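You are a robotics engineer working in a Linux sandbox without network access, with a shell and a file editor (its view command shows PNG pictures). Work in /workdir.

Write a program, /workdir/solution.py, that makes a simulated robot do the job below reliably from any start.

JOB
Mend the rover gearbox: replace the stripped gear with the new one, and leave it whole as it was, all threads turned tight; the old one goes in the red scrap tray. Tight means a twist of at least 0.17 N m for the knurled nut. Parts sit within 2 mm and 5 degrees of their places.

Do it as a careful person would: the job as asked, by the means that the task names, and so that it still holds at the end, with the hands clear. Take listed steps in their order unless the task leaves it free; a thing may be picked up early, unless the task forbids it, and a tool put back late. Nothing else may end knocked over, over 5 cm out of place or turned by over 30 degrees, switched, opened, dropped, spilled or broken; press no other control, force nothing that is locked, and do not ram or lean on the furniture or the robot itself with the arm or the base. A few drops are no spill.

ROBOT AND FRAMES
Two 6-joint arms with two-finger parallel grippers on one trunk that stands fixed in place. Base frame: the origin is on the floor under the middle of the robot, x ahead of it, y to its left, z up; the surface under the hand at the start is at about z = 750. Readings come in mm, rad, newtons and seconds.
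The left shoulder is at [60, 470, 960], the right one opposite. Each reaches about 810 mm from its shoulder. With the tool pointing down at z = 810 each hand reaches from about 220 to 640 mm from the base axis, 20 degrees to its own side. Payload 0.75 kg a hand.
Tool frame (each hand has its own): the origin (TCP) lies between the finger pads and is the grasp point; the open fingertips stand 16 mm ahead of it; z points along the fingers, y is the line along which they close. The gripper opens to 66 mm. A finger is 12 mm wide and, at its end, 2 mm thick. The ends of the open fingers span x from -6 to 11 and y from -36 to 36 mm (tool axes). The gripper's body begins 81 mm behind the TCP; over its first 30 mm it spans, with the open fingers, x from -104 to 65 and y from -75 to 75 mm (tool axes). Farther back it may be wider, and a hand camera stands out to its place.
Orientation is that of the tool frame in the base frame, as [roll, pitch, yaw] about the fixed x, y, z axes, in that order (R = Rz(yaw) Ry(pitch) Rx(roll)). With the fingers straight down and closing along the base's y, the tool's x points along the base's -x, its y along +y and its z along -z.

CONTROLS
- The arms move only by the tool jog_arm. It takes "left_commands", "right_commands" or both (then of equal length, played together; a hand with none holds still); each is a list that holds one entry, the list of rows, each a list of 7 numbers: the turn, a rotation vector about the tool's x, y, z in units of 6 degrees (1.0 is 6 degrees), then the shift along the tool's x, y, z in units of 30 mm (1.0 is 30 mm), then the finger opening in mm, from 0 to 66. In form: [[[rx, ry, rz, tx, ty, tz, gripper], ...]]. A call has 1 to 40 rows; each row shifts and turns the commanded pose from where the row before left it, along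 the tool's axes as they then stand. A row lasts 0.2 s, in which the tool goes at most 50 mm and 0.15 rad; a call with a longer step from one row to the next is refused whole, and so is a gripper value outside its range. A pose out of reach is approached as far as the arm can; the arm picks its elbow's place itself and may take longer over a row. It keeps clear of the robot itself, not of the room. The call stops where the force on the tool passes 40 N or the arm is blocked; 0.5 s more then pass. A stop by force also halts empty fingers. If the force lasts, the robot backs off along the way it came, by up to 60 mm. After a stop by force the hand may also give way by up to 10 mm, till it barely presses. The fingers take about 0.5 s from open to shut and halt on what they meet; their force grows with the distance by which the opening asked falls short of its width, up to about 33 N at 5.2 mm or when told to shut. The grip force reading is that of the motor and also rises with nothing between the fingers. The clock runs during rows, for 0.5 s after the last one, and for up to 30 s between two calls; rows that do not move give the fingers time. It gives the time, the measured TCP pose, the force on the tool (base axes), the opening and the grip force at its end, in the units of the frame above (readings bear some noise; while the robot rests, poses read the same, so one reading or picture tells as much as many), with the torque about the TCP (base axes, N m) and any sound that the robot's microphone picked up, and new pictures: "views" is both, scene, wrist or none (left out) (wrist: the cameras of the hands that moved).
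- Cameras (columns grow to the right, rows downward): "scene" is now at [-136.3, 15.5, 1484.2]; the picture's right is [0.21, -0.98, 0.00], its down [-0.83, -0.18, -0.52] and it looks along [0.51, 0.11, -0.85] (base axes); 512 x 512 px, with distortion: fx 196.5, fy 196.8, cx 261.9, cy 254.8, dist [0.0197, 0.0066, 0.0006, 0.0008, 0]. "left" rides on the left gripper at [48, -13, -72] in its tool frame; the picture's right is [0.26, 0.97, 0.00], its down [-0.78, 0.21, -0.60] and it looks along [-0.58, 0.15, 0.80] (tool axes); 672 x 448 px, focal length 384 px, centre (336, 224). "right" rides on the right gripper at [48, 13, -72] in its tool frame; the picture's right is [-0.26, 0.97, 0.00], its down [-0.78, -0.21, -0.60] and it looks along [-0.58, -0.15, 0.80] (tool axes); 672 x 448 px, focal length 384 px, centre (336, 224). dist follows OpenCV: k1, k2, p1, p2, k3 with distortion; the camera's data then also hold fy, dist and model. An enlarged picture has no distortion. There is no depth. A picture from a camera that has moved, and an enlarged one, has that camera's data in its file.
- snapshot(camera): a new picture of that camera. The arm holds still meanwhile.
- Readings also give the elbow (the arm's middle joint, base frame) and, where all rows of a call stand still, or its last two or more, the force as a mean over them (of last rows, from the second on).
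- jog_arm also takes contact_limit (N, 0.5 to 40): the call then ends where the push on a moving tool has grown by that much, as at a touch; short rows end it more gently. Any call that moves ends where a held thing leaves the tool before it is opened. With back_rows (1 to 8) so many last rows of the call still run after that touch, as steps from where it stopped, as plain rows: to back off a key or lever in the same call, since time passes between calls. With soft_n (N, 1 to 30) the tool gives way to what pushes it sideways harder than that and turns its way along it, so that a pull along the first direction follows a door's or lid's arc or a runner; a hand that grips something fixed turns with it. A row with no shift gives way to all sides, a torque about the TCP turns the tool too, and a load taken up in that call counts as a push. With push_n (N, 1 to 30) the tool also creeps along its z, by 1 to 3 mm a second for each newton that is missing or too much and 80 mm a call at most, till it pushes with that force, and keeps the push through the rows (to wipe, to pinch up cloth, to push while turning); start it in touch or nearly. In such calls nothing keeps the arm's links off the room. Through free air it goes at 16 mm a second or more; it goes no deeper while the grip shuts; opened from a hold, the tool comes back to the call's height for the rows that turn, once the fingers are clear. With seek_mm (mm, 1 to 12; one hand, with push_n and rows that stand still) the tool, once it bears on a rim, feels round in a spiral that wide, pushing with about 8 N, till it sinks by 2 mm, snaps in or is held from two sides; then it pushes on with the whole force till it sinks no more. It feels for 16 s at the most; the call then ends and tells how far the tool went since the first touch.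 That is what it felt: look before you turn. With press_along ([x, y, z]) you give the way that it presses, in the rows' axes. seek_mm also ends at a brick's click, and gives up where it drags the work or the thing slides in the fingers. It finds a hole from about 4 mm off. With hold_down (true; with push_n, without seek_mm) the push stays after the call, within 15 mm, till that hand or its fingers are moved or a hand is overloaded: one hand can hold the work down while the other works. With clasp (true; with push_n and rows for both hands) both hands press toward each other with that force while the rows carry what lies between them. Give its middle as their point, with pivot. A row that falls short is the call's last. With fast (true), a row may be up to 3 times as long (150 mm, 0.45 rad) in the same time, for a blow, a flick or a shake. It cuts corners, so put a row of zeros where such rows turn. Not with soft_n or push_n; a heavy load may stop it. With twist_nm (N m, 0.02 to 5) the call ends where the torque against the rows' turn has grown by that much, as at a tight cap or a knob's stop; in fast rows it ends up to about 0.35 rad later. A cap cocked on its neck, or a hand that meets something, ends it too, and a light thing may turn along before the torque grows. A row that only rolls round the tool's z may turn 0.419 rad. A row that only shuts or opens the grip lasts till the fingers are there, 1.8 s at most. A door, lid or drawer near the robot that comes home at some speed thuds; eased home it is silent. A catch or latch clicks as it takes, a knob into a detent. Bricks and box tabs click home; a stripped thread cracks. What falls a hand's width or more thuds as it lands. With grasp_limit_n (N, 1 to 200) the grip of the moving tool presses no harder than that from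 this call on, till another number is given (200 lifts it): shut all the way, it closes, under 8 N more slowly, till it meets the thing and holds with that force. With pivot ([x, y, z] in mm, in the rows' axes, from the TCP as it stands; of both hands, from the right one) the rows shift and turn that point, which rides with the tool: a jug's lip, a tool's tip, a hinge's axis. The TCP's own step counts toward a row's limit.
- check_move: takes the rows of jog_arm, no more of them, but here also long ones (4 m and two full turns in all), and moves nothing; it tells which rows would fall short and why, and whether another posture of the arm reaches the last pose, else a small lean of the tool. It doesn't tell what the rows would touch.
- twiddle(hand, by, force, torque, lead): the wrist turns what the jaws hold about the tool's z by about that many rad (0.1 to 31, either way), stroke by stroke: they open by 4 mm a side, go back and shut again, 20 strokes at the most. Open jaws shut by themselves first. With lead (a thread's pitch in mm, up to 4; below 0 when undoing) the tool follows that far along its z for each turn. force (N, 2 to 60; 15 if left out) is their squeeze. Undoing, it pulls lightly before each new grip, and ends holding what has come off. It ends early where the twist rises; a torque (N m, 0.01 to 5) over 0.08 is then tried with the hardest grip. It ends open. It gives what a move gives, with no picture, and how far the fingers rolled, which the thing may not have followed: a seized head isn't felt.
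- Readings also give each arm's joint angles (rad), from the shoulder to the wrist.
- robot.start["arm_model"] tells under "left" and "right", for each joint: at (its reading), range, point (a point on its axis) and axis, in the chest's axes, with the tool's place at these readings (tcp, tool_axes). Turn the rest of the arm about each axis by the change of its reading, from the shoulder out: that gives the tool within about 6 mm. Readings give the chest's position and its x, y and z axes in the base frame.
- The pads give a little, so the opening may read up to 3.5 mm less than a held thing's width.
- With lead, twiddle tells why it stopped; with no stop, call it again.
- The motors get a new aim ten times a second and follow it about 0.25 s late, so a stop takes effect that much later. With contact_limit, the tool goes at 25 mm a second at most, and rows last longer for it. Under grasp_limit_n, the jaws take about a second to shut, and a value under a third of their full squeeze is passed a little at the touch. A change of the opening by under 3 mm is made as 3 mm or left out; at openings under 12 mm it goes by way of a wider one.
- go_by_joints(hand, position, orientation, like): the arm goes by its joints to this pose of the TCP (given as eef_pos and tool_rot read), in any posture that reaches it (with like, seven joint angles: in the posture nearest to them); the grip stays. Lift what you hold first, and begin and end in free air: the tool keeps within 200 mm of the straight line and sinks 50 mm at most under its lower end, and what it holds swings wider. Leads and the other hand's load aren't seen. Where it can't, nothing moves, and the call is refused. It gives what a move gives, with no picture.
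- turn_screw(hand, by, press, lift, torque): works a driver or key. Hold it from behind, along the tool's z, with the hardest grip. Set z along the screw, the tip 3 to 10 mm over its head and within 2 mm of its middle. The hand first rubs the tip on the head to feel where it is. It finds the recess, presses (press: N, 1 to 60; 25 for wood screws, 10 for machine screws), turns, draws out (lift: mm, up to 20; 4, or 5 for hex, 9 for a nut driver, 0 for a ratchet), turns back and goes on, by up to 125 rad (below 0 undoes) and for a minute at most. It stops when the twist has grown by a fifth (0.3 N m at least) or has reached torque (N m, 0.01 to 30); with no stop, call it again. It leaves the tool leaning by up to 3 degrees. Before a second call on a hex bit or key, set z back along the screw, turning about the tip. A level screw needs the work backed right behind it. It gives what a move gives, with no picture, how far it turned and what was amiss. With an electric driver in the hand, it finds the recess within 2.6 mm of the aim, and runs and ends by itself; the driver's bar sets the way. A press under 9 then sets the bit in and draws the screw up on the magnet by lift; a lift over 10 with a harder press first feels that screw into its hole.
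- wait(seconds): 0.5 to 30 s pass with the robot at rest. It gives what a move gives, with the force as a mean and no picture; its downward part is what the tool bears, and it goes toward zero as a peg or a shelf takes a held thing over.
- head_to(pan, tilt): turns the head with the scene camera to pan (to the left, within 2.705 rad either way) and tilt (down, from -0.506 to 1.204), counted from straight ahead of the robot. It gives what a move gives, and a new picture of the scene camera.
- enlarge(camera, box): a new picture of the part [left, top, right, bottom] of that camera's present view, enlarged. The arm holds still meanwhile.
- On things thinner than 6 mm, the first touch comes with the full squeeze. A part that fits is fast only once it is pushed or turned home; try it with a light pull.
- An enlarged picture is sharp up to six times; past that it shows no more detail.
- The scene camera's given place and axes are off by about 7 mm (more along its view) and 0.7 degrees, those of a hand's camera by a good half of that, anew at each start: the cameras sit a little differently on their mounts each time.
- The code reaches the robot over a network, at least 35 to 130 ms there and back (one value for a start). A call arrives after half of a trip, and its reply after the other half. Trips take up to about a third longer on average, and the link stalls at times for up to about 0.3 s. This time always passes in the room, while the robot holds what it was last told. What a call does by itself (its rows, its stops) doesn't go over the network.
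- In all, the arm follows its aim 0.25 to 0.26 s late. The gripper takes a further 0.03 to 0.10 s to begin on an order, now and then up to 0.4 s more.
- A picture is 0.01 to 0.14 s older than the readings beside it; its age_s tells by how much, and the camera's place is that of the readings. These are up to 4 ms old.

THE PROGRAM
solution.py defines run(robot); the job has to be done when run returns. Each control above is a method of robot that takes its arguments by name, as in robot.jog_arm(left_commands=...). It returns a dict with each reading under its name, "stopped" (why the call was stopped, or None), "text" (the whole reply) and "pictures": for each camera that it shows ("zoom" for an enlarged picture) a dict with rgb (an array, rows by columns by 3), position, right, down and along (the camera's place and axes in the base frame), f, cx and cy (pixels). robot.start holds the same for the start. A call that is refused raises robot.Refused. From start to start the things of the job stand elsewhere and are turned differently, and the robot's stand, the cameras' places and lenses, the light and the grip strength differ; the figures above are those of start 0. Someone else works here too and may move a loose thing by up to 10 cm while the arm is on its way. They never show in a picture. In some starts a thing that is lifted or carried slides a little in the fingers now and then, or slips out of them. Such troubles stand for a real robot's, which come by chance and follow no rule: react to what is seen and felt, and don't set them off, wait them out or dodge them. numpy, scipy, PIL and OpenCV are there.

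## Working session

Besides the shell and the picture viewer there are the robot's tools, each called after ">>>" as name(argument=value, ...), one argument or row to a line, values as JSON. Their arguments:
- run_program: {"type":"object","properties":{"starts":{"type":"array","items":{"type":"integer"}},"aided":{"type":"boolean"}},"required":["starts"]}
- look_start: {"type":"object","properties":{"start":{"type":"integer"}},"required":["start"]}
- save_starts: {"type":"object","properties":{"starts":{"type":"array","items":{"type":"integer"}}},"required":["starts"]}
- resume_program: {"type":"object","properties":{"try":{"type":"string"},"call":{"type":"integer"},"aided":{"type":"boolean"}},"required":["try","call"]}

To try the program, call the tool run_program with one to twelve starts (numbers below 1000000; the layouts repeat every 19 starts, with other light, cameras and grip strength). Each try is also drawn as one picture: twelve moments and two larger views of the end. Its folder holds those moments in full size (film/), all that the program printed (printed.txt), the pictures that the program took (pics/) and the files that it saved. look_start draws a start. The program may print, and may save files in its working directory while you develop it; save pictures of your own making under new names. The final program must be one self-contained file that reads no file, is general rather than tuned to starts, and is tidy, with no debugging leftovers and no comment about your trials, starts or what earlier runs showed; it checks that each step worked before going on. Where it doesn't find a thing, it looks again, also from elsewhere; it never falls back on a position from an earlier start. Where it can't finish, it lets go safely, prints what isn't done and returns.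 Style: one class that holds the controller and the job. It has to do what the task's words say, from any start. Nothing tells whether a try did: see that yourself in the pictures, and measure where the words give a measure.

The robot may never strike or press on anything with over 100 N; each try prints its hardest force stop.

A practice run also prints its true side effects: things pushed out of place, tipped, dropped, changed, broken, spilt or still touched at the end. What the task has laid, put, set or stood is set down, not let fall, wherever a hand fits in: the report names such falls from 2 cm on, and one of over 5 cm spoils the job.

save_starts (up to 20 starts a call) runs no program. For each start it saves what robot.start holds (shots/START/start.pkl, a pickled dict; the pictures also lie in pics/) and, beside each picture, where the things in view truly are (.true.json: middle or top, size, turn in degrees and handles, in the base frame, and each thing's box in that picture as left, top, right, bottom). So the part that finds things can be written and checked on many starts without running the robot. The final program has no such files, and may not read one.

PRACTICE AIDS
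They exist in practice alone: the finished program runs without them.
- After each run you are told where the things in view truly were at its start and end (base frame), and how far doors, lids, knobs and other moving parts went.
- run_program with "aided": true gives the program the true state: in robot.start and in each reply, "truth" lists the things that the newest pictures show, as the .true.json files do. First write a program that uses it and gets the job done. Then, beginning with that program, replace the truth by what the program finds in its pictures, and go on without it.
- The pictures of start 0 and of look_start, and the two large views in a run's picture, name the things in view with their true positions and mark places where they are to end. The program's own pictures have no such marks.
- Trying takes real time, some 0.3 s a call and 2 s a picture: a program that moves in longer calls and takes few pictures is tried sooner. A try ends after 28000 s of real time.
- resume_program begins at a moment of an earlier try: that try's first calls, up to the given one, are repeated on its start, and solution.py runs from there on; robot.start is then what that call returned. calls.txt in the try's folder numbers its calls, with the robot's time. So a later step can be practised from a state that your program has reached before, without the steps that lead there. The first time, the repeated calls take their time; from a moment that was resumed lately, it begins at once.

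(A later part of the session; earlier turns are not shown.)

View /workdir/pics/m.png

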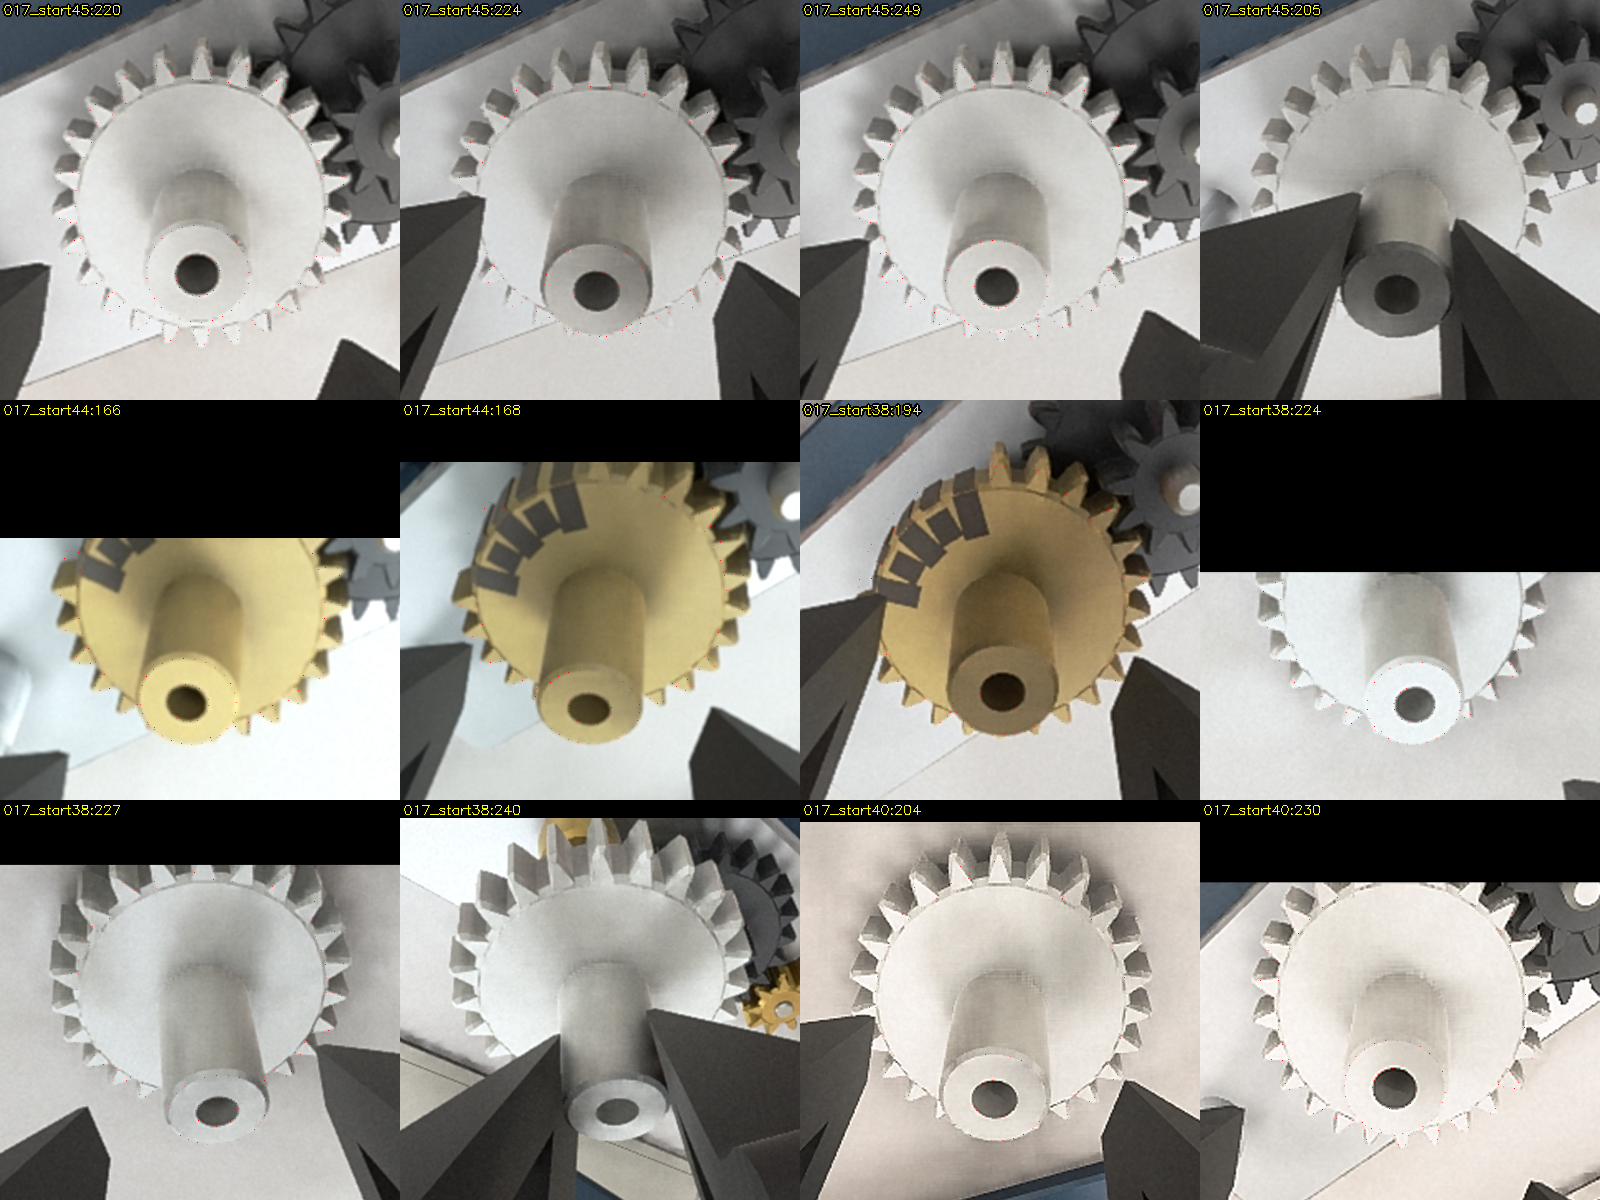

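```bash
cd /workdir && wc -l src/*.py dev/*.py && cat src/c_vision.py
```

```text
   154 src/a_geom.py
   149 src/b_shapes.py
   194 src/c_vision.py
   349 src/d_control.py
   536 src/e_job.py
  1382 dev/_all.py
    31 dev/base0.py
    11 dev/c1.py
    14 dev/c10.py
    29 dev/c11.py
    17 dev/c12.py
    15 dev/c2.py
    17 dev/c3.py
    15 dev/c4.py
    22 dev/c5.py
    26 dev/c6.py
     9 dev/c7.py
    44 dev/c8.py
    30 dev/c9.py
     9 dev/d1.py
    17 dev/e1.py
    66 dev/e2.py
    78 dev/e3.py
    92 dev/e4.py
    34 dev/e5.py
     4 dev/e6.py
     4 dev/ed.py
     7 dev/eq.py
    48 dev/exp1.py
    19 dev/fake.py
    81 dev/hook.py
    11 dev/kin.py
    30 dev/lg.py
    23 dev/lib.py
     7 dev/lm.py
    13 dev/ov.py
    39 dev/rp.py
    23 dev/t1.py
    23 dev/t10.py
     8 dev/t11.py
    18 dev/t12.py
    33 dev/t13.py
    26 dev/t14.py
    11 dev/t15.py
    22 dev/t16.py
    12 dev/t17.py
    12 dev/t2.py
    28 dev/t3.py
    46 dev/t4.py
    28 dev/t5.py
    31 dev/t6.py
    70 dev/t7.py
     6 dev/t8.py
    12 dev/t9.py
    11 dev/tr.py
   127 dev/vis0.py
    58 dev/vis1.py
     8 dev/vm.py
    13 dev/zm.py
  4252 total
# ----------------------------------------------------------------------------------------- vision


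def view_of(picture, screens=()):
    """A picture made ready for measuring; screens are solids, in the camera's frame, that block the view."""
    rgb = picture["rgb"].astype(np.float32)
    white = np.percentile(rgb[::4, ::4].reshape(-1, 3), 90, axis=0)
    return SimpleNamespace(
        rgb=picture["rgb"], colour=cv2.GaussianBlur(rgb / white, (0, 0), 0.7), screens=list(screens),
        tone=cv2.GaussianBlur(np.sqrt(rgb + 6) * 16, (0, 0), 0.7), f=picture["f"],
        from_head=False, centre=np.array([picture["cx"], picture["cy"]]) - 0.5,
        size=np.array(rgb.shape[1::-1]), camera=from_axes([picture["right"], picture["down"], picture["along"]], picture["position"]))


def project(view, points):
    return points[..., :2] / np.maximum(points[..., 2:], 1) * view.f + view.centre


def sample(image, pixels, border=cv2.BORDER_REPLICATE):
    return cv2.remap(image, pixels.astype(np.float32), None, cv2.INTER_LINEAR, borderMode=border)


def in_sight(view, pose, points, solids=()):
    """Which points of a shape with this pose in the camera's frame can be seen."""
    seen = apply(pose, points)
    pixels = project(view, seen)
    inside = (seen[:, 2] > 20) & (pixels > 4).all(1) & (pixels < view.size - 5).all(1)
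    return inside & ~hidden(points, inverse(pose)[:3, 3], solids) & ~hidden(seen, np.zeros(3), view.screens)


def edge_pixels(view, pose, edges):
    """Where the edge points show, and the outward normals there."""
    pixels = project(view, apply(pose, edges[:, :3]))
    way = project(view, apply(pose, edges[:, :3] + 0.1 * edges[:, 3:6])) - pixels
    return pixels, way[:, ::-1] * (-1, 1) / (np.linalg.norm(way, axis=1, keepdims=True) + 1e-12)


def edge_candidates(view, pixels, normals, cues, reach):
    """The offsets and strengths of the four best steps in colour along each normal."""
    steps = np.arange(-reach - 1, reach + 1.01, 0.5)
    across = pixels[:, None] + steps[:, None] * normals[:, None]
    profile = sum(sample(view.tone, across + k * normals[:, None, ::-1] * (1, -1)) for k in (-1.5, 0, 1.5)) / 3
    slope = (profile[:, 4:] - profile[:, :-4]) / 2
    slope = np.where(cues.any(1)[:, None], np.einsum("ntc,nc->nt", slope, cues), np.linalg.norm(slope, axis=2))
    before, at, after = slope[:, :-2], slope[:, 1:-1], slope[:, 2:]
    strength = np.where((at > before) & (at >= after) & (at > 2), at, 0)
    offset = steps[3:-3] + 0.25 * (before - after) / np.minimum(before - 2 * at + after, -1e-6)
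    best = np.argsort(-strength, 1)[:, :4]
    strength = np.take_along_axis(strength, best, 1)
    return np.take_along_axis(offset, best, 1) * (strength > 0), strength


def fit_edges(view, part, start, expected, doubt):
    """Refine a shape's pose in the camera's frame; doubt is the covariance of the expected pose."""
    pose, stiffness = start, np.linalg.inv(doubt)
    for reach in (8, 5, 3, 2):
        edges = part.edges[in_sight(view, pose, part.edges[:, :3], part.solids)]
        if len(edges) < 8:
            return SimpleNamespace(pose=expected, support=0.0, share=0.0, merit=-np.inf, information=0 * doubt)
        points, rows = edges[:, :3], np.arange(len(edges))
        pixels, normals = edge_pixels(view, pose, edges)
        offsets, strengths = edge_candidates(view, pixels, normals, edges[:, 6:], reach)
        for width in reach * np.array([0.6, 0.45, 0.3, 0.3]):
            seen = apply(pose, points)
            misses = offsets - ((project(view, seen) - pixels) * normals).sum(1)[:, None]
            weights = np.minimum(strengths / 10, 1) / (1 + (misses / width) ** 2) ** 2
            best = weights.argmax(1)
            misses, weights = misses[rows, best], weights[rows, best]
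            pull = np.c_[normals, -(normals * seen[:, :2]).sum(1) / seen[:, 2]] * view.f / seen[:, 2:] @ pose[:3, :3]
            slopes = np.c_[np.cross(points, pull), pull]
            information = slopes.T @ (slopes * weights[:, None])
            strayed = twist_of(inverse(expected) @ pose)
            pose = pose @ motion(np.linalg.solve(information + stiffness, slopes.T @ (weights * misses) - stiffness @ strayed))
    return SimpleNamespace(pose=pose, support=weights.sum(), share=weights.mean(), information=information,
                           merit=weights.sum() - strayed @ stiffness @ strayed / 2)


def scatter(doubt, count):
    return np.random.default_rng(count).multivariate_normal(np.zeros(6), doubt, count, method="eigh")


def best_fit(view, part, expected, doubt, starts=(), tries=24):
    """The best of many fits, begun at the given poses, round the expected one, and at last round the best so far.
    A gear's teeth are too much alike to begin with, so its hub is fitted first."""
    middle, near = expected, doubt
    if part is GEAR:
        hub = best_fit(view, HUB, expected, doubt, tries=tries)
        middle, near = hub.pose, np.linalg.inv(np.linalg.inv(doubt) + hub.information / 10)
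    fits = [fit_edges(view, part, start, expected, doubt) for start in starts]
    for narrowing in (1, 0.4):
        fits += [fit_edges(view, part, middle @ motion(twist * narrowing), expected, doubt) for twist in [np.zeros(6), *scatter(near, tries)]]
        best = max(fits, key=lambda fit: fit.merit)
        middle, tries = best.pose, tries // 2
    return best


def search_region(view, image, probes, votes, expected, doubt, keep=5):
    """Poses at which the probes with a positive vote lie on the image's bright parts, and the others off them."""
    twists, lower = scatter(doubt, 3000) * 1.2, np.linalg.inv(doubt)
    for blur, narrowing in ((6, 0.35), (4, 0.2), (2, 0.1), (1, 0.05), (1, 0)):
        turned = probes @ Rotation.from_rotvec(twists[:, :3]).as_matrix().transpose(0, 2, 1) + twists[:, None, 3:]
        values = sample(cv2.GaussianBlur(image, (0, 0), blur), project(view, apply(expected, turned)), cv2.BORDER_CONSTANT)
        scores = values @ votes / np.abs(votes).sum() - 0.001 * ((twists @ lower) * twists).sum(1)
        best = twists[np.argsort(-scores)[:40]]
        twists = np.vstack([best, np.repeat(best, 40, 0) + scatter(doubt, 1600) * narrowing])
    return [expected @ motion(twist) for twist in best[::40 // keep]]


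def colouring(view, form):
    """From -1 to 1, how far each pixel has the green of the cover or the red of the tray."""
    red, green, blue = view.colour.transpose(2, 0, 1)
    own, other, least = (green, red, 0.12) if form is COVER else (red, green, 0.3)
    return np.clip(((own - np.maximum(other, blue)) / (own + 0.1) - least) * 15, -1, 1)


def material(view, pose):
    """Whether the gear with this pose in the camera's frame is of brass or of white plastic."""
    points = np.vstack([circle(0, 35, 5.5, 12), circle(0, 10, 15, 24)])[:, :3]
    points = points[in_sight(view, pose, points)]
    if len(points) < 6:
        return None
    red, _, blue = np.median(sample(view.colour, project(view, apply(pose, points))[None])[0], axis=0)
    return "brass" if blue < 0.85 * red else "plastic"


def find_fingers(view, gap, mount, doubt):
    """Fit the fingers' outline, whose place in the picture tells how the camera sits on the hand."""
    edges, expected = finger_edges(gap), inverse(mount)
    pixels, normals = edge_pixels(view, expected, edges)
    rim = np.c_[normals * 1.2, 0 * normals[:, 0]] @ mount[:3, :3].T
    dark = np.clip((0.42 - view.colour.max(2)) * 12, -1, 1)
    probes, votes = np.vstack([edges[:, :3] - rim, edges[:, :3] + rim]), np.repeat([1.0, -1.0], len(edges))
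    starts = search_region(view, dark, probes, votes, expected, doubt)
    return best_fit(view, shape([edges], []), expected, doubt, starts)


def search_slab(view, form, expected, doubt, others=()):
    """Likely poses of the cover or the tray, from its colour; other solids may stand on it."""
    (x, y), z = form.half, form.height
    top = np.array([(a, b, z) for a in np.linspace(3 - x, x - 3, int(x / 5)) for b in np.linspace(3 - y, y - 3, int(y / 4.5))])
    probes = np.vstack([top] + [rectangle(x + margin, y + margin, z, 9)[:, :3] for margin in (4, 14)])
    eye = inverse(expected)[:3, 3]
    coloured = hidden(probes + (probes - eye) * 0.5, eye, form.solids) & ~hidden(probes, eye, others)
    return search_region(view, colouring(view, form) * ~screened(view), probes, np.where(coloured, 1.0, -1.0), expected, doubt)


def screened(view):
    """The pixels that the view's screens cover."""
    columns, rows = np.meshgrid(np.arange(4, view.size[0], 8), np.arange(4, view.size[1], 8))
    rays = np.c_[(np.c_[columns.ravel(), rows.ravel()] - view.centre) / view.f, np.ones(rows.size)] * 500
    covered = hidden(rays, np.zeros(3), view.screens).reshape(rows.shape).astype(np.uint8)
    return cv2.resize(covered, tuple(view.size), interpolation=cv2.INTER_NEAREST) > 0


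def plan_view(view, image, height, middle, half, step):
    """The image as it would look from above if all in it lay at this height, and each cell's place."""
    ticks = np.arange(-half, half + step / 2, step)
    places = np.dstack([*np.meshgrid(middle[0] + ticks, middle[1] + ticks, indexing="ij"), np.full((len(ticks),) * 2, height)])
    return sample(image, project(view, apply(inverse(view.camera), places)), cv2.BORDER_CONSTANT), places


def patches(view, form, level, middle, half):
    """Rough poses of the patches that have the colour and about the size of the cover or the tray, best first."""
    plan, places = plan_view(view, colouring(view, form), level + form.height * 0.7, middle, half, 2.0)
    solid = cv2.morphologyEx((plan > 0).astype(np.uint8), cv2.MORPH_OPEN, np.ones((4, 4)))
    found = []
    for outline in cv2.findContours(solid, cv2.RETR_EXTERNAL, cv2.CHAIN_APPROX_SIMPLE)[0]:
        (x, y), sides, angle = cv2.minAreaRect(places[outline[:, 0, 1], outline[:, 0, 0], :2].astype(np.float32))
        for turn in (0, 1):
            misfit = np.abs(np.log((np.roll(sides, turn) + 1) / 2.1 / form.half)).sum()
            if misfit < 0.9:
                found.append((misfit, upright(x, y, level, np.radians(angle) + turn * np.pi / 2)))
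    return [pose for _, pose in sorted(found, key=lambda entry: entry[0])]


def bores(view, form, level, middle, half, count=10):
    """Rough poses of an upright nut or gear: the places that look most like a dark bore in a light face."""
    plan, places = plan_view(view, view.colour.min(2) * ~screened(view), level + form.height, middle, half, 1.0)
    plan = cv2.GaussianBlur(plan, (0, 0), 0.9)
    ring = np.zeros((13, 13), np.uint8)
    cv2.circle(ring, (6, 6), 6, 1)
    contrast = cv2.erode(plan, ring) - cv2.blur(plan, (3, 3))
    peaks = np.argwhere((contrast == cv2.dilate(contrast, np.ones((9, 9)))) & (contrast > 0.06))
    peaks = peaks[np.argsort(-contrast[tuple(peaks.T)])[:count]]
    return [upright(*places[row, column, :2], level) for row, column in peaks]


def elbow_room(view, middle, half, step):
    """For places on the table, how far it is to the nearest spot that is not bare table."""
    grey = view.colour.mean(2)
    marked = np.abs(cv2.GaussianBlur(grey, (0, 0), 0.6) - cv2.GaussianBlur(grey, (0, 0), 3)) > 0.035
    bare = ~marked & (view.colour.min(2) > 0.6) & (np.ptp(view.colour, axis=2) < 0.12)
    plan, places = plan_view(view, bare.astype(np.float32), 0, middle, half, step)
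    return cv2.distanceTransform(np.pad((plan > 0.9).astype(np.uint8), 1), cv2.DIST_L2, 5)[1:-1, 1:-1] * step, places
```

```bash
cd /workdir && cat src/e_job.py | head -420
```

```text
    # -------------------------------------------------------------------------------------- looking

    def overview(self, points):
        """An enlarged picture from the head that takes in these points."""
        pixels = project(self.head, apply(inverse(self.base @ self.head.camera), points))
        middle, half = (pixels.min(0) + pixels.max(0)) / 2, np.ptp(pixels, axis=0).max() / 2
        box = np.clip(np.r_[middle - half, middle + half], 0, 511)
        view = view_of(self.call("enlarge", camera="scene", box=[int(edge) for edge in box])["pictures"]["zoom"])
        view.camera, view.from_head = self.base @ view.camera, True
        return view

    def survey(self):
        """The table round the gearbox as the head sees it, with the empty hands out of the way."""
        for arm in self.arms:
            if not arm.held:
                self.park(arm)
        return self.overview(SURVEY_AREA)

    def look(self, arm):
        """Take a picture with a hand, and learn from it how the hand holds its part and where the hand is."""
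        picture = self.call("snapshot", camera=arm.name)["pictures"][arm.name]
        view = view_of(picture, moved_solids(inverse(arm.mount), [hull(piece) for piece in finger_corners(self.gap(arm))], 1.0))
        if arm.held:
            self.measure_hold(arm, view)
            view.screens += moved_solids(inverse(arm.mount) @ arm.held.in_hand, arm.held.shape.solids, 2.0)
        view.anchored = self.anchor(arm, view)
        view.camera = self.tool(arm) @ arm.mount
        return view

    def measure_hold(self, arm, view):
        """A held part can slide along the pads and turn about the line between them."""
        part = arm.held
        expected, pads = inverse(arm.mount) @ part.in_hand, inverse(part.in_hand) @ frame(place=(part.shape.pad, 0, PAD_Z))
        for scale in (1, 4):
            doubt = spread((0.008, 0.03 * scale, 0.01), (1.5 * scale, 0.5, 1.5 * scale))
            doubt = moved_doubt(pads, doubt) + spread((0, 0, 0.06 * (part.shape is GEAR)), 0)
            fit = best_fit(view, part.shape, expected, doubt, tries=20 * scale)
            if fit.share > 0.36:
                part.in_hand = arm.mount @ fit.pose
                return True
        return False

    def fit_near(self, view, thing, place, doubt):
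        """Fit a thing near a place; the result's pose is in the gearbox's frame."""
        form, expected, view = thing.shape, inverse(view.camera) @ place, SimpleNamespace(**vars(view))
        view.screens = view.screens + moved_solids(inverse(view.camera), self.gearbox(thing).solids, 0.3)
        fit = best_fit(view, form, expected, doubt, search_slab(view, form, expected, doubt) if form is COVER or form is TRAY else ())
        fit.good = fit.share > (0.28 if view.from_head else 0.35) and fit.support > (12 if fit.share > 0.7 else 0.15 * len(form.edges))
        fit.good = fit.good and (form is not GEAR or material(view, fit.pose) == ("brass" if thing is self.old_gear else "plastic"))
        fit.pose = view.camera @ fit.pose
        return fit

    def candidates(self, view, thing, level):
        """Rough poses at which a thing may be standing at this level."""
        form, middle = thing.shape, (-40, 40) if view.from_head else view.camera[:2, 3]
        if form is NUT or form is GEAR:
            places = bores(view, form, level, middle, 350)
        else:
            places = [place @ upright(0, 0, 0, yaw) for place in patches(view, form, level, middle, 400)[:3]
                      for yaw in np.arange(0, form.period - 1, np.pi)]
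        twins = [other.pose for other in (*self.nuts, self.old_gear, self.new_gear)
                 if form is NUT and other is not thing and other.state != "lost"]
        return [place for place in places if place[0, 3] < LEAFLET_X + 20 and (not level or (abs(place[:2, 3]) < (30, 86)).all())
                and all(np.linalg.norm((place - twin)[:2, 3]) > 22 for twin in twins)]

    def spot(self, view, thing, levels=(0,)):
        """Look for a loose thing in a picture, first where it was, and note its pose if it shows."""
        turns, small = (0.008, 0.008, 0.02 if thing.shape is NUT else 0.1), thing.shape is NUT or thing.shape is GEAR
        fits = [self.fit_near(view, thing, thing.pose, spread(turns, (4, 4, 3)))] if thing.state == "loose" else []
        if not any(fit.good for fit in fits):
            fits = [self.fit_near(view, thing, place, spread(turns, (2, 2, 4) if small else (12, 12, 6)))
                    for level in levels for place in self.candidates(view, thing, level)]
        fits = [fit for fit in fits if fit.good]
        if fits:
            pose, eye = max(fits, key=lambda fit: fit.merit).pose, view.camera[:3, 3]
            place = eye + (pose[:3, 3] - eye) * eye[2] / (eye[2] - pose[2, 3]) if view.from_head else pose[:3, 3]
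            thing.state, thing.pose = "loose", upright(*place, yaw_of(pose))
        return bool(fits)

    def spot_on_pins(self, view, part):
        doubt = spread((0.03, 0.03, 0.1 if part.shape is GEAR else 0.03), 4)
        fits = [self.fit_near(view, part, shifted(part.seat, UP * rise), doubt) for rise in np.arange(0, part.shape.entry + 3, 5)]
        fit = max(fits, key=lambda each: (each.good, each.merit))
        if fit.good and (part is self.cover or np.linalg.norm((fit.pose - part.seat)[:2, 3]) < 4):
            part.state, part.pose = "on pins", fit.pose
        return part.state == "on pins"

    def look_from(self, x, y, yaw):
        """A picture from above this place, or None if no hand is free to go there."""
        pose = pointing_down((x, y, TRAVEL_Z + 20), yaw)
        for arm in sorted(self.arms, key=lambda each: np.linalg.norm(apply(self.base, each.chain.shoulder)[:2] - (x, y))):
            if len(arm.sights) > 1 and not any(each.held for each in self.arms if each is not arm) and self.within_lean(arm, pose, 0.45):
                self.make_way(arm)
                self.travel(arm, pose)
                return self.look(arm)
        return None

    def find(self, thing):
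        """Look for a thing on its pins if it was last seen there, then with the head, and then with the hands all round."""
        if thing.state == "lost" and thing.pose[2, 3] > 40 and np.linalg.norm((thing.pose - thing.seat)[:2, 3]) < 40:
            view = self.look_from(-45, thing.seat[1, 3], 0)
            if view and self.spot_on_pins(view, thing):
                return
        lookouts = LOOKOUTS
        if self.spot(self.survey(), thing):
            if thing is self.tray:
                return
            lookouts = [(thing.pose[0, 3] - 45, thing.pose[1, 3], 0)] + lookouts
        for lookout in lookouts:
            view = self.look_from(*lookout)
            if view and self.spot(view, thing, (0, 65, 80, NUT_Z)):
                return
        thing.state = "lost"
        raise RuntimeError(f"the {thing.name} was not found")

    # ------------------------------------------------------------------------------------- planning

    def obstacles(self, part, place):
        """What a hand has to keep clear of when it holds a part at a place off the gearbox."""
        top = 114 if any(nut.state == "seated" for nut in self.nuts) else 112 if self.cover.state == "seated" else 107
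        leaflet = np.array([[-0.98, 0, 0.2, 0.98 * max(LEAFLET_X, place[0, 3] + 70)]])
        solids = [HOUSING.solids[0], block(28, 84, 0, top), leaflet] + moved_solids(self.base, [PLATFORM])
        for thing in self.things:
            if thing.state == "loose" and thing is not part:
                solids += moved_solids(thing.pose, TRAY_WALLS if thing is self.tray else thing.shape.solids)
        return solids

    def stance(self, arm, part, place, in_hand, room=4.0):
        """The best tool pose that has the part at this place, or None if there is none with so much room."""
        form, bearing = part.shape, self.toward(arm, place[:3, 3])
        poses = [place @ upright(0, 0, 0, yaw) @ inverse(in_hand) for yaw in np.arange(0, 6.2, form.period)]
        seated = place[2, 3] > 40
        outward = 3 * np.array([np.cos(bearing), np.sin(bearing), 0]) + UP * (form.entry + 6 if seated else 12)
        hand, solids, best = hand_points(self.opening(form)), self.obstacles(part, place), None
        for pose in sorted(poses, key=lambda each: abs(wrapped(yaw_of(each) - bearing))):
            if self.joints_for(arm, shifted(pose, outward)) is not None:
                clearance = np.inf if seated else distance_to(apply(pose, hand), solids).min()
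                if clearance > room:
                    best, room = pose, clearance + 1
                if clearance > 14:
                    break
        return best

    def plan(self, part, places, arms=None, most_lean=0.56):
        """The arm and the most upright hold with which a part can be held at each of these places."""
        for lean in np.arange(0, most_lean, 0.025):
            for arm in arms or self.arms:
                for turn in (-np.pi / 2 * arm.side, np.pi / 2 * arm.side) if part is self.cover else (0,):
                    in_hand = holding(part.shape, lean, turn)
                    if len(arm.sights) > 1 and all(self.stance(arm, part, place, in_hand) is not None for place in places):
                        return arm, in_hand
        return None, None

    def free_spot(self, view, arm, part, in_hand, keep_clear=(), suits=lambda place: True):
        """The nearest place of bare table where the hand can set a part down."""
        room, places = elbow_room(view, (-40, 50), 340, 4.0)
        for pose, form in [(thing.pose, thing.shape) for thing in self.things if thing.state == "loose" and thing is not part] + list(keep_clear):
            room = np.minimum(room, distance_to(places.reshape(-1, 3), moved_solids(pose, form.solids)).reshape(room.shape) - 10)
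        if part is self.cover:
            room = cv2.erode(room, np.ones((1, 35)), borderValue=0) - 4
        places, room = places[::3, ::3].reshape(-1, 3), room[::3, ::3].ravel()
        cost = np.hypot(places[:, 0] + 90, places[:, 1] - 150 * arm.side) + 15 * np.maximum(0, 52 - room)
        for k in np.argsort(cost):
            if room[k] > 32 and places[k, 0] < 60:
                place = upright(*places[k])
                if self.stance(arm, part, place, in_hand, 10) is not None and suits(place):
                    return place
        raise RuntimeError(f"there is no room on the table for the {part.name}")

    # ------------------------------------------------------------------------------------- handling

    def refresh(self, view, part):
        """Measure the pose of a part that is about to be taken, or has just been let go."""
        if part.state == "loose":
            seen = self.spot(view, part)
        else:
            tilt, rise = (0.005, 1.0) if part.state == "seated" else (0.02, 2.5)
            fit = self.fit_near(view, part, part.pose, spread((tilt, tilt, 0.1 if part.shape is GEAR else 0.01), (1, 1, rise)))
            seen = fit.good
            if seen:
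                part.pose = fit.pose
        if not seen:
            part.state = "lost"
            raise LookupError(f"the {part.name} is not where it was")

    def reach_for(self, arm, part, in_hand):
        """Bring the open fingers round a part, looking again on the way."""
        self.make_way(arm)
        arm.grip = self.opening(part.shape)
        for height in (45, 10, 0):
            before, grasp = part.pose, self.stance(arm, part, upright(*part.pose[:3, 3], yaw_of(part.pose)), in_hand, 2)
            if grasp is None:
                raise LookupError(f"the {part.name} cannot be taken as planned")
            if height > 10:
                self.travel(arm, shifted(grasp, UP * height))
            else:
                self.approach(arm, shifted(grasp, UP * height), 0.6 + 0.2 * height)
            if height:
                self.refresh(self.look(arm), part)
            if np.linalg.norm((part.pose - before)[:2, 3]) > 14:
                raise LookupError(f"the {part.name} has been moved")

    def shut_on(self, arm, part):
        """Shut the fingers, check that the part is between them, and note how it lies there."""
        self.jog(arm, self.easing_rows(arm) + self.grip_rows(arm, 0))
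        if abs(self.gap(arm) - part.shape.width + 1) > 4:
            self.jog(arm, self.release_rows(arm, part.shape))
            self.lift(arm, 50, 15)
            raise LookupError(f"the fingers missed the {part.name}")
        part.in_hand = inverse(self.tool(arm)) @ part.pose
        part.in_hand[1, 3] -= apply(part.in_hand, (0, 0, part.shape.grip))[1]

    def take(self, arm, part, in_hand):
        self.reach_for(arm, part, in_hand)
        self.shut_on(arm, part)
        rise = 20 if part.state == "loose" else part.shape.entry + 8
        if part is self.old_gear and part.state != "loose":
            self.new_gear.seat = upright(0, AXLE_Y, GEAR_Z, yaw_of(part.pose))
        arm.held, part.state = part, "held"
        self.lift(arm, rise)
        self.look(arm)

    def fetch(self, part, goals, arms=None, most_lean=0.56):
        """Take a part so that it can be put at the goals, by way of another place on the table if need be."""
        arm, in_hand = self.plan(part, [part.pose, *goals], arms, most_lean)
        if arm is None:
            self.put_aside(part, lambda place: self.plan(part, [place, *goals], arms, most_lean)[0] is not None)
            raise LookupError(f"the {part.name} has to be taken anew")
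        self.take(arm, part, in_hand)
        return arm

    def let_go(self, arm, state):
        """Open the fingers, rise clear of the part and see how it has come to rest."""
        part, pose = arm.held, self.tool(arm) @ arm.held.in_hand
        arm.held, part.state, part.pose = None, state, upright(*pose[:3, 3], yaw_of(pose))
        self.jog(arm, self.release_rows(arm, part.shape))
        self.lift(arm, 35, 15)
        self.refresh(self.look(arm), part)

    def carry(self, arm, place, height):
        """Bring the held part to this height over a place, and take a picture from there."""
        self.travel(arm, shifted(self.placing(arm, place), UP * height))
        return self.look(arm)

    def placing(self, arm, place):
        """The tool pose that has the held part at a place."""
        part = arm.held
        if part.shape is NUT and place is part.seat:
            pose = self.over_stud(arm, shifted(place, UP * 6), -STROKE)
            return shifted(pose, (place - pose @ part.in_hand)[:3, 3])
        pose = self.stance(arm, part, place, part.in_hand, 0)
        if pose is None:
            raise LookupError(f"the {part.name} has turned in the fingers")
        return pose

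    def set_down(self, arm, place):
        self.carry(arm, place, 40)
        pose = self.placing(arm, place)
        self.approach(arm, shifted(pose, UP * 13), 3)
        self.lower(arm, pose, 14)
        self.let_go(arm, "loose")

    def line_up(self, arm):
        """Bring the held part just above its pins, and return the tool pose that would seat it."""
        part = arm.held
        self.carry(arm, part.seat, part.shape.entry + 25)
        self.approach(arm, shifted(self.placing(arm, part.seat), UP * (part.shape.entry + 5)), 1.5)
        self.look(arm)
        pose = self.placing(arm, part.seat)
        self.approach(arm, shifted(pose, UP * (part.shape.entry + 4)), 0.5)
        return pose

    def slide_home(self, arm, pose):
        """Work the held gear or cover down over its pins, and tell whether it got to its seat."""
        part = arm.held
        left = self.lower(arm, pose)
        if left > part.shape.entry - 4:
            self.feel_for_hole(arm)
            pose = shifted(pose, (self.tool(arm) - pose)[:3, 3] * (0.5, 0.5, 0))
            left = self.lower(arm, pose)
        for effort in (1, 2, 3, 3):
            if not 3 < left < part.shape.entry - 2:
                break
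            swing, lead = effort * (0.02 if part is self.cover else 0.1), 2 + 3 * effort
            self.move(arm, *[
                turned_about((0, AXLE_Y, 0), swing * np.sin(2 * angle))
                @ shifted(pose, (effort * np.sin(angle), effort * np.sin(3 * angle), max(left - lead, -3)))
                for angle in np.linspace(0, 2 * np.pi, 19)])
            left = self.lower(arm, pose, lead=lead)
        return left < 5

    # ------------------------------------------------------------------------------------- the nuts

    def over_stud(self, arm, place, roll):
        """The tool pose that holds a nut at a place on its stud, with the wrist at this angle.
        It leans as far as a whole stroke needs."""
        joints = self.reaching(arm, upright(*place[:3, 3] + UP * 4, self.toward(arm, place[:3, 3])) @ inverse(holding(NUT, 0)))
        return shifted(self.tool(arm, joints), -UP * 4) @ turned_about((NUT.pad, 0, 0), roll - self.roll_of(arm, joints))

    def nut_arm(self, nut):
        """The arm that stands most upright over a nut's stud."""
        arms = [arm for arm in self.arms if len(arm.sights) > 1 and self.within_lean(arm, shifted(nut.seat, UP * 25), 0.3)]
        if not arms:
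            raise RuntimeError(f"neither hand reaches the {nut.name}")
        return min(arms, key=lambda arm: round(tilt_of(self.over_stud(arm, nut.seat, 0)), 3))

    def grip_nut(self, arm, nut, roll):
        """Take a fresh grip on a nut that is on its stud, with the wrist at this angle and the fingertips clear of the cover."""
        self.make_way(arm)
        if np.linalg.norm((self.tool(arm) - nut.seat)[:2, 3]) > 12:
            arm.grip = self.opening(NUT)
            self.travel(arm, shifted(self.over_stud(arm, nut.pose, 0), UP * 35))
            self.refresh(self.look(arm), nut)
        higher = UP * np.clip(2.5 - nut.undone / (2 * np.pi), 0, 2)
        clear = self.reaching(arm, self.over_stud(arm, nut.pose, 0)) + BACK_OFF
        self.jog(arm, self.release_rows(arm, NUT) + self.rows_to(arm, np.r_[clear[:5], arm.goal[5]]) + self.roll_rows(arm, roll))
        for within in (2.0, 2.3, 2.6, 3.0):
            self.approach(arm, self.over_stud(arm, shifted(nut.pose, higher), roll), 1.2, 3)
            self.refresh(self.look(arm), nut)
            if np.linalg.norm((self.tool(arm) - self.over_stud(arm, shifted(nut.pose, higher), roll))[:3, 3]) < within:
                break
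        self.shut_on(arm, nut)

    def turn_nut(self, arm, nut, roll, step=0.41, **options):
        """Turn the gripped nut about its own axis, and tell whether the wrist got to this angle."""
        pivot = np.clip(apply(nut.in_hand, (0, 0, NUT.grip)), (0, -0.5, 0), (5, 0.5, 16))
        before = self.roll_of(arm, self.joints(arm))
        done = self.jog(arm, self.roll_rows(arm, min(roll, STROKE), step, pivot), pivot=pivot.tolist(), **options)
        nut.undone -= self.roll_of(arm, self.joints(arm)) - before
        nut.pose = shifted(nut.seat, UP * np.clip(nut.undone, 0, THREAD) / (2 * np.pi))
        return done

    def comes_off(self, arm, nut):
        """Pull lightly at the gripped nut, and keep it in the hand if it follows."""
        arm.held = nut
        if self.lift(arm, 10, 4) < 4.5:
            arm.held, nut.state = None, "on pins"
            return False
        nut.state = "held"
        self.lift(arm, 15)
        return True

    def unscrew(self, arm, nut):
        """Undo a nut in strokes, and end with it in the hand."""
        nut.state = "on pins"
        for _ in range(14):
            self.grip_nut(arm, nut, STROKE)
            self.turn_nut(arm, nut, -STROKE)
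            if nut.undone > THREAD - 1.5 and self.comes_off(arm, nut):
                self.jog(arm, self.roll_rows(arm, 0))
                self.look(arm)
                return
        raise RuntimeError(f"the {nut.name} does not come off")

    def start_thread(self, arm, nut):
        """Set the held nut on its stud and turn it under a light push until the thread holds it."""
        for _ in range(4):
            pose = self.line_up(arm)
            if tilt_of(nut.in_hand) > 0.1 or np.linalg.norm(apply(nut.in_hand, (0, 0, NUT.grip)) - (NUT.pad, 0, PAD_Z)) > 4:
                raise LookupError(f"the {nut.name} has slid in the fingers")
            self.lower(arm, shifted(pose, UP * 6), 2)
            nut.undone = THREAD
            self.turn_nut(arm, nut, 0, 0.25)
            self.turn_nut(arm, nut, STROKE)
            if not self.comes_off(arm, nut):
                return
        raise LookupError(f"the thread of the {nut.name} does not catch")

    def run_down(self, arm, nut):
        """Turn a nut down, quickly while it is surely free and then slowly until it is tight.
        If it gets tight sooner than the thread's length has it, a second grip has to confirm that."""
        drag, stall = [0.06], np.inf
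        for _ in range(16):
            self.grip_nut(arm, nut, -STROKE)
            gap = self.gap(arm)
            if 1.5 < nut.undone < stall - 0.7 and self.turn_nut(arm, nut, nut.undone - 1.3 - STROKE, twist_nm=0.2):
                drag.append(self.twist(arm))
            if self.tighten(arm, nut, np.median(drag), gap):
                if nut.undone < 0.7 or nut.undone > stall - 0.7:
                    self.jog(arm, self.release_rows(arm, NUT))
                    self.lift(arm, 30, 15)
                    return
                stall = nut.undone
        raise RuntimeError(f"the {nut.name} does not get tight")

    def tighten(self, arm, nut, drag, gap):
        """Use the rest of a stroke to tighten a nut, with a margin for the noise of the reading, and tell whether
        that was enough. Drag is what the twist reads while the nut runs free, and gap the opening of a sound grip."""
        while self.roll_of(arm, arm.goal) < STROKE - 0.05 and not self.turn_nut(arm, nut, STROKE, 0.06, twist_nm=0.1):
            twists = []
            while self.roll_of(arm, arm.goal) < STROKE and len(twists) < 20 and (len(twists) < 4 or max(twists) > 0.08):
                self.turn_nut(arm, nut, self.roll_of(arm, arm.goal) + 0.03)
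                twists.append(self.twist(arm) - drag)
                if self.gap(arm) < gap - 1.2:
                    return False
                if twists[-1] > TIGHT + 0.1 or (len(twists) > 9 and np.mean(twists[-6:]) > TIGHT + 0.02):
                    return True
        return False

    # ------------------------------------------------------------------------------------ the steps

    def get_ready(self):
        for arm in self.arms:
            self.measure_mount(arm)
        for arm in self.arms:
            self.park(arm)
        self.find_gearbox()
        for arm in self.arms[::-1]:
            self.get_bearings(arm)
        self.find(self.tray)
        self.find(self.new_gear)

    def put_aside(self, part, suits=lambda place: True):
        """Lay a part on a free place of the table, from wherever it is."""
        view, arm = self.survey(), next((arm for arm in self.arms if arm.held is part), None)
        if arm:
            self.set_down(arm, self.free_spot(view, arm, part, part.in_hand))
        elif part.shape is NUT and part.state != "loose":
            arm, for_cover = self.nut_arm(part), []
            if self.cover.state == "seated":
```

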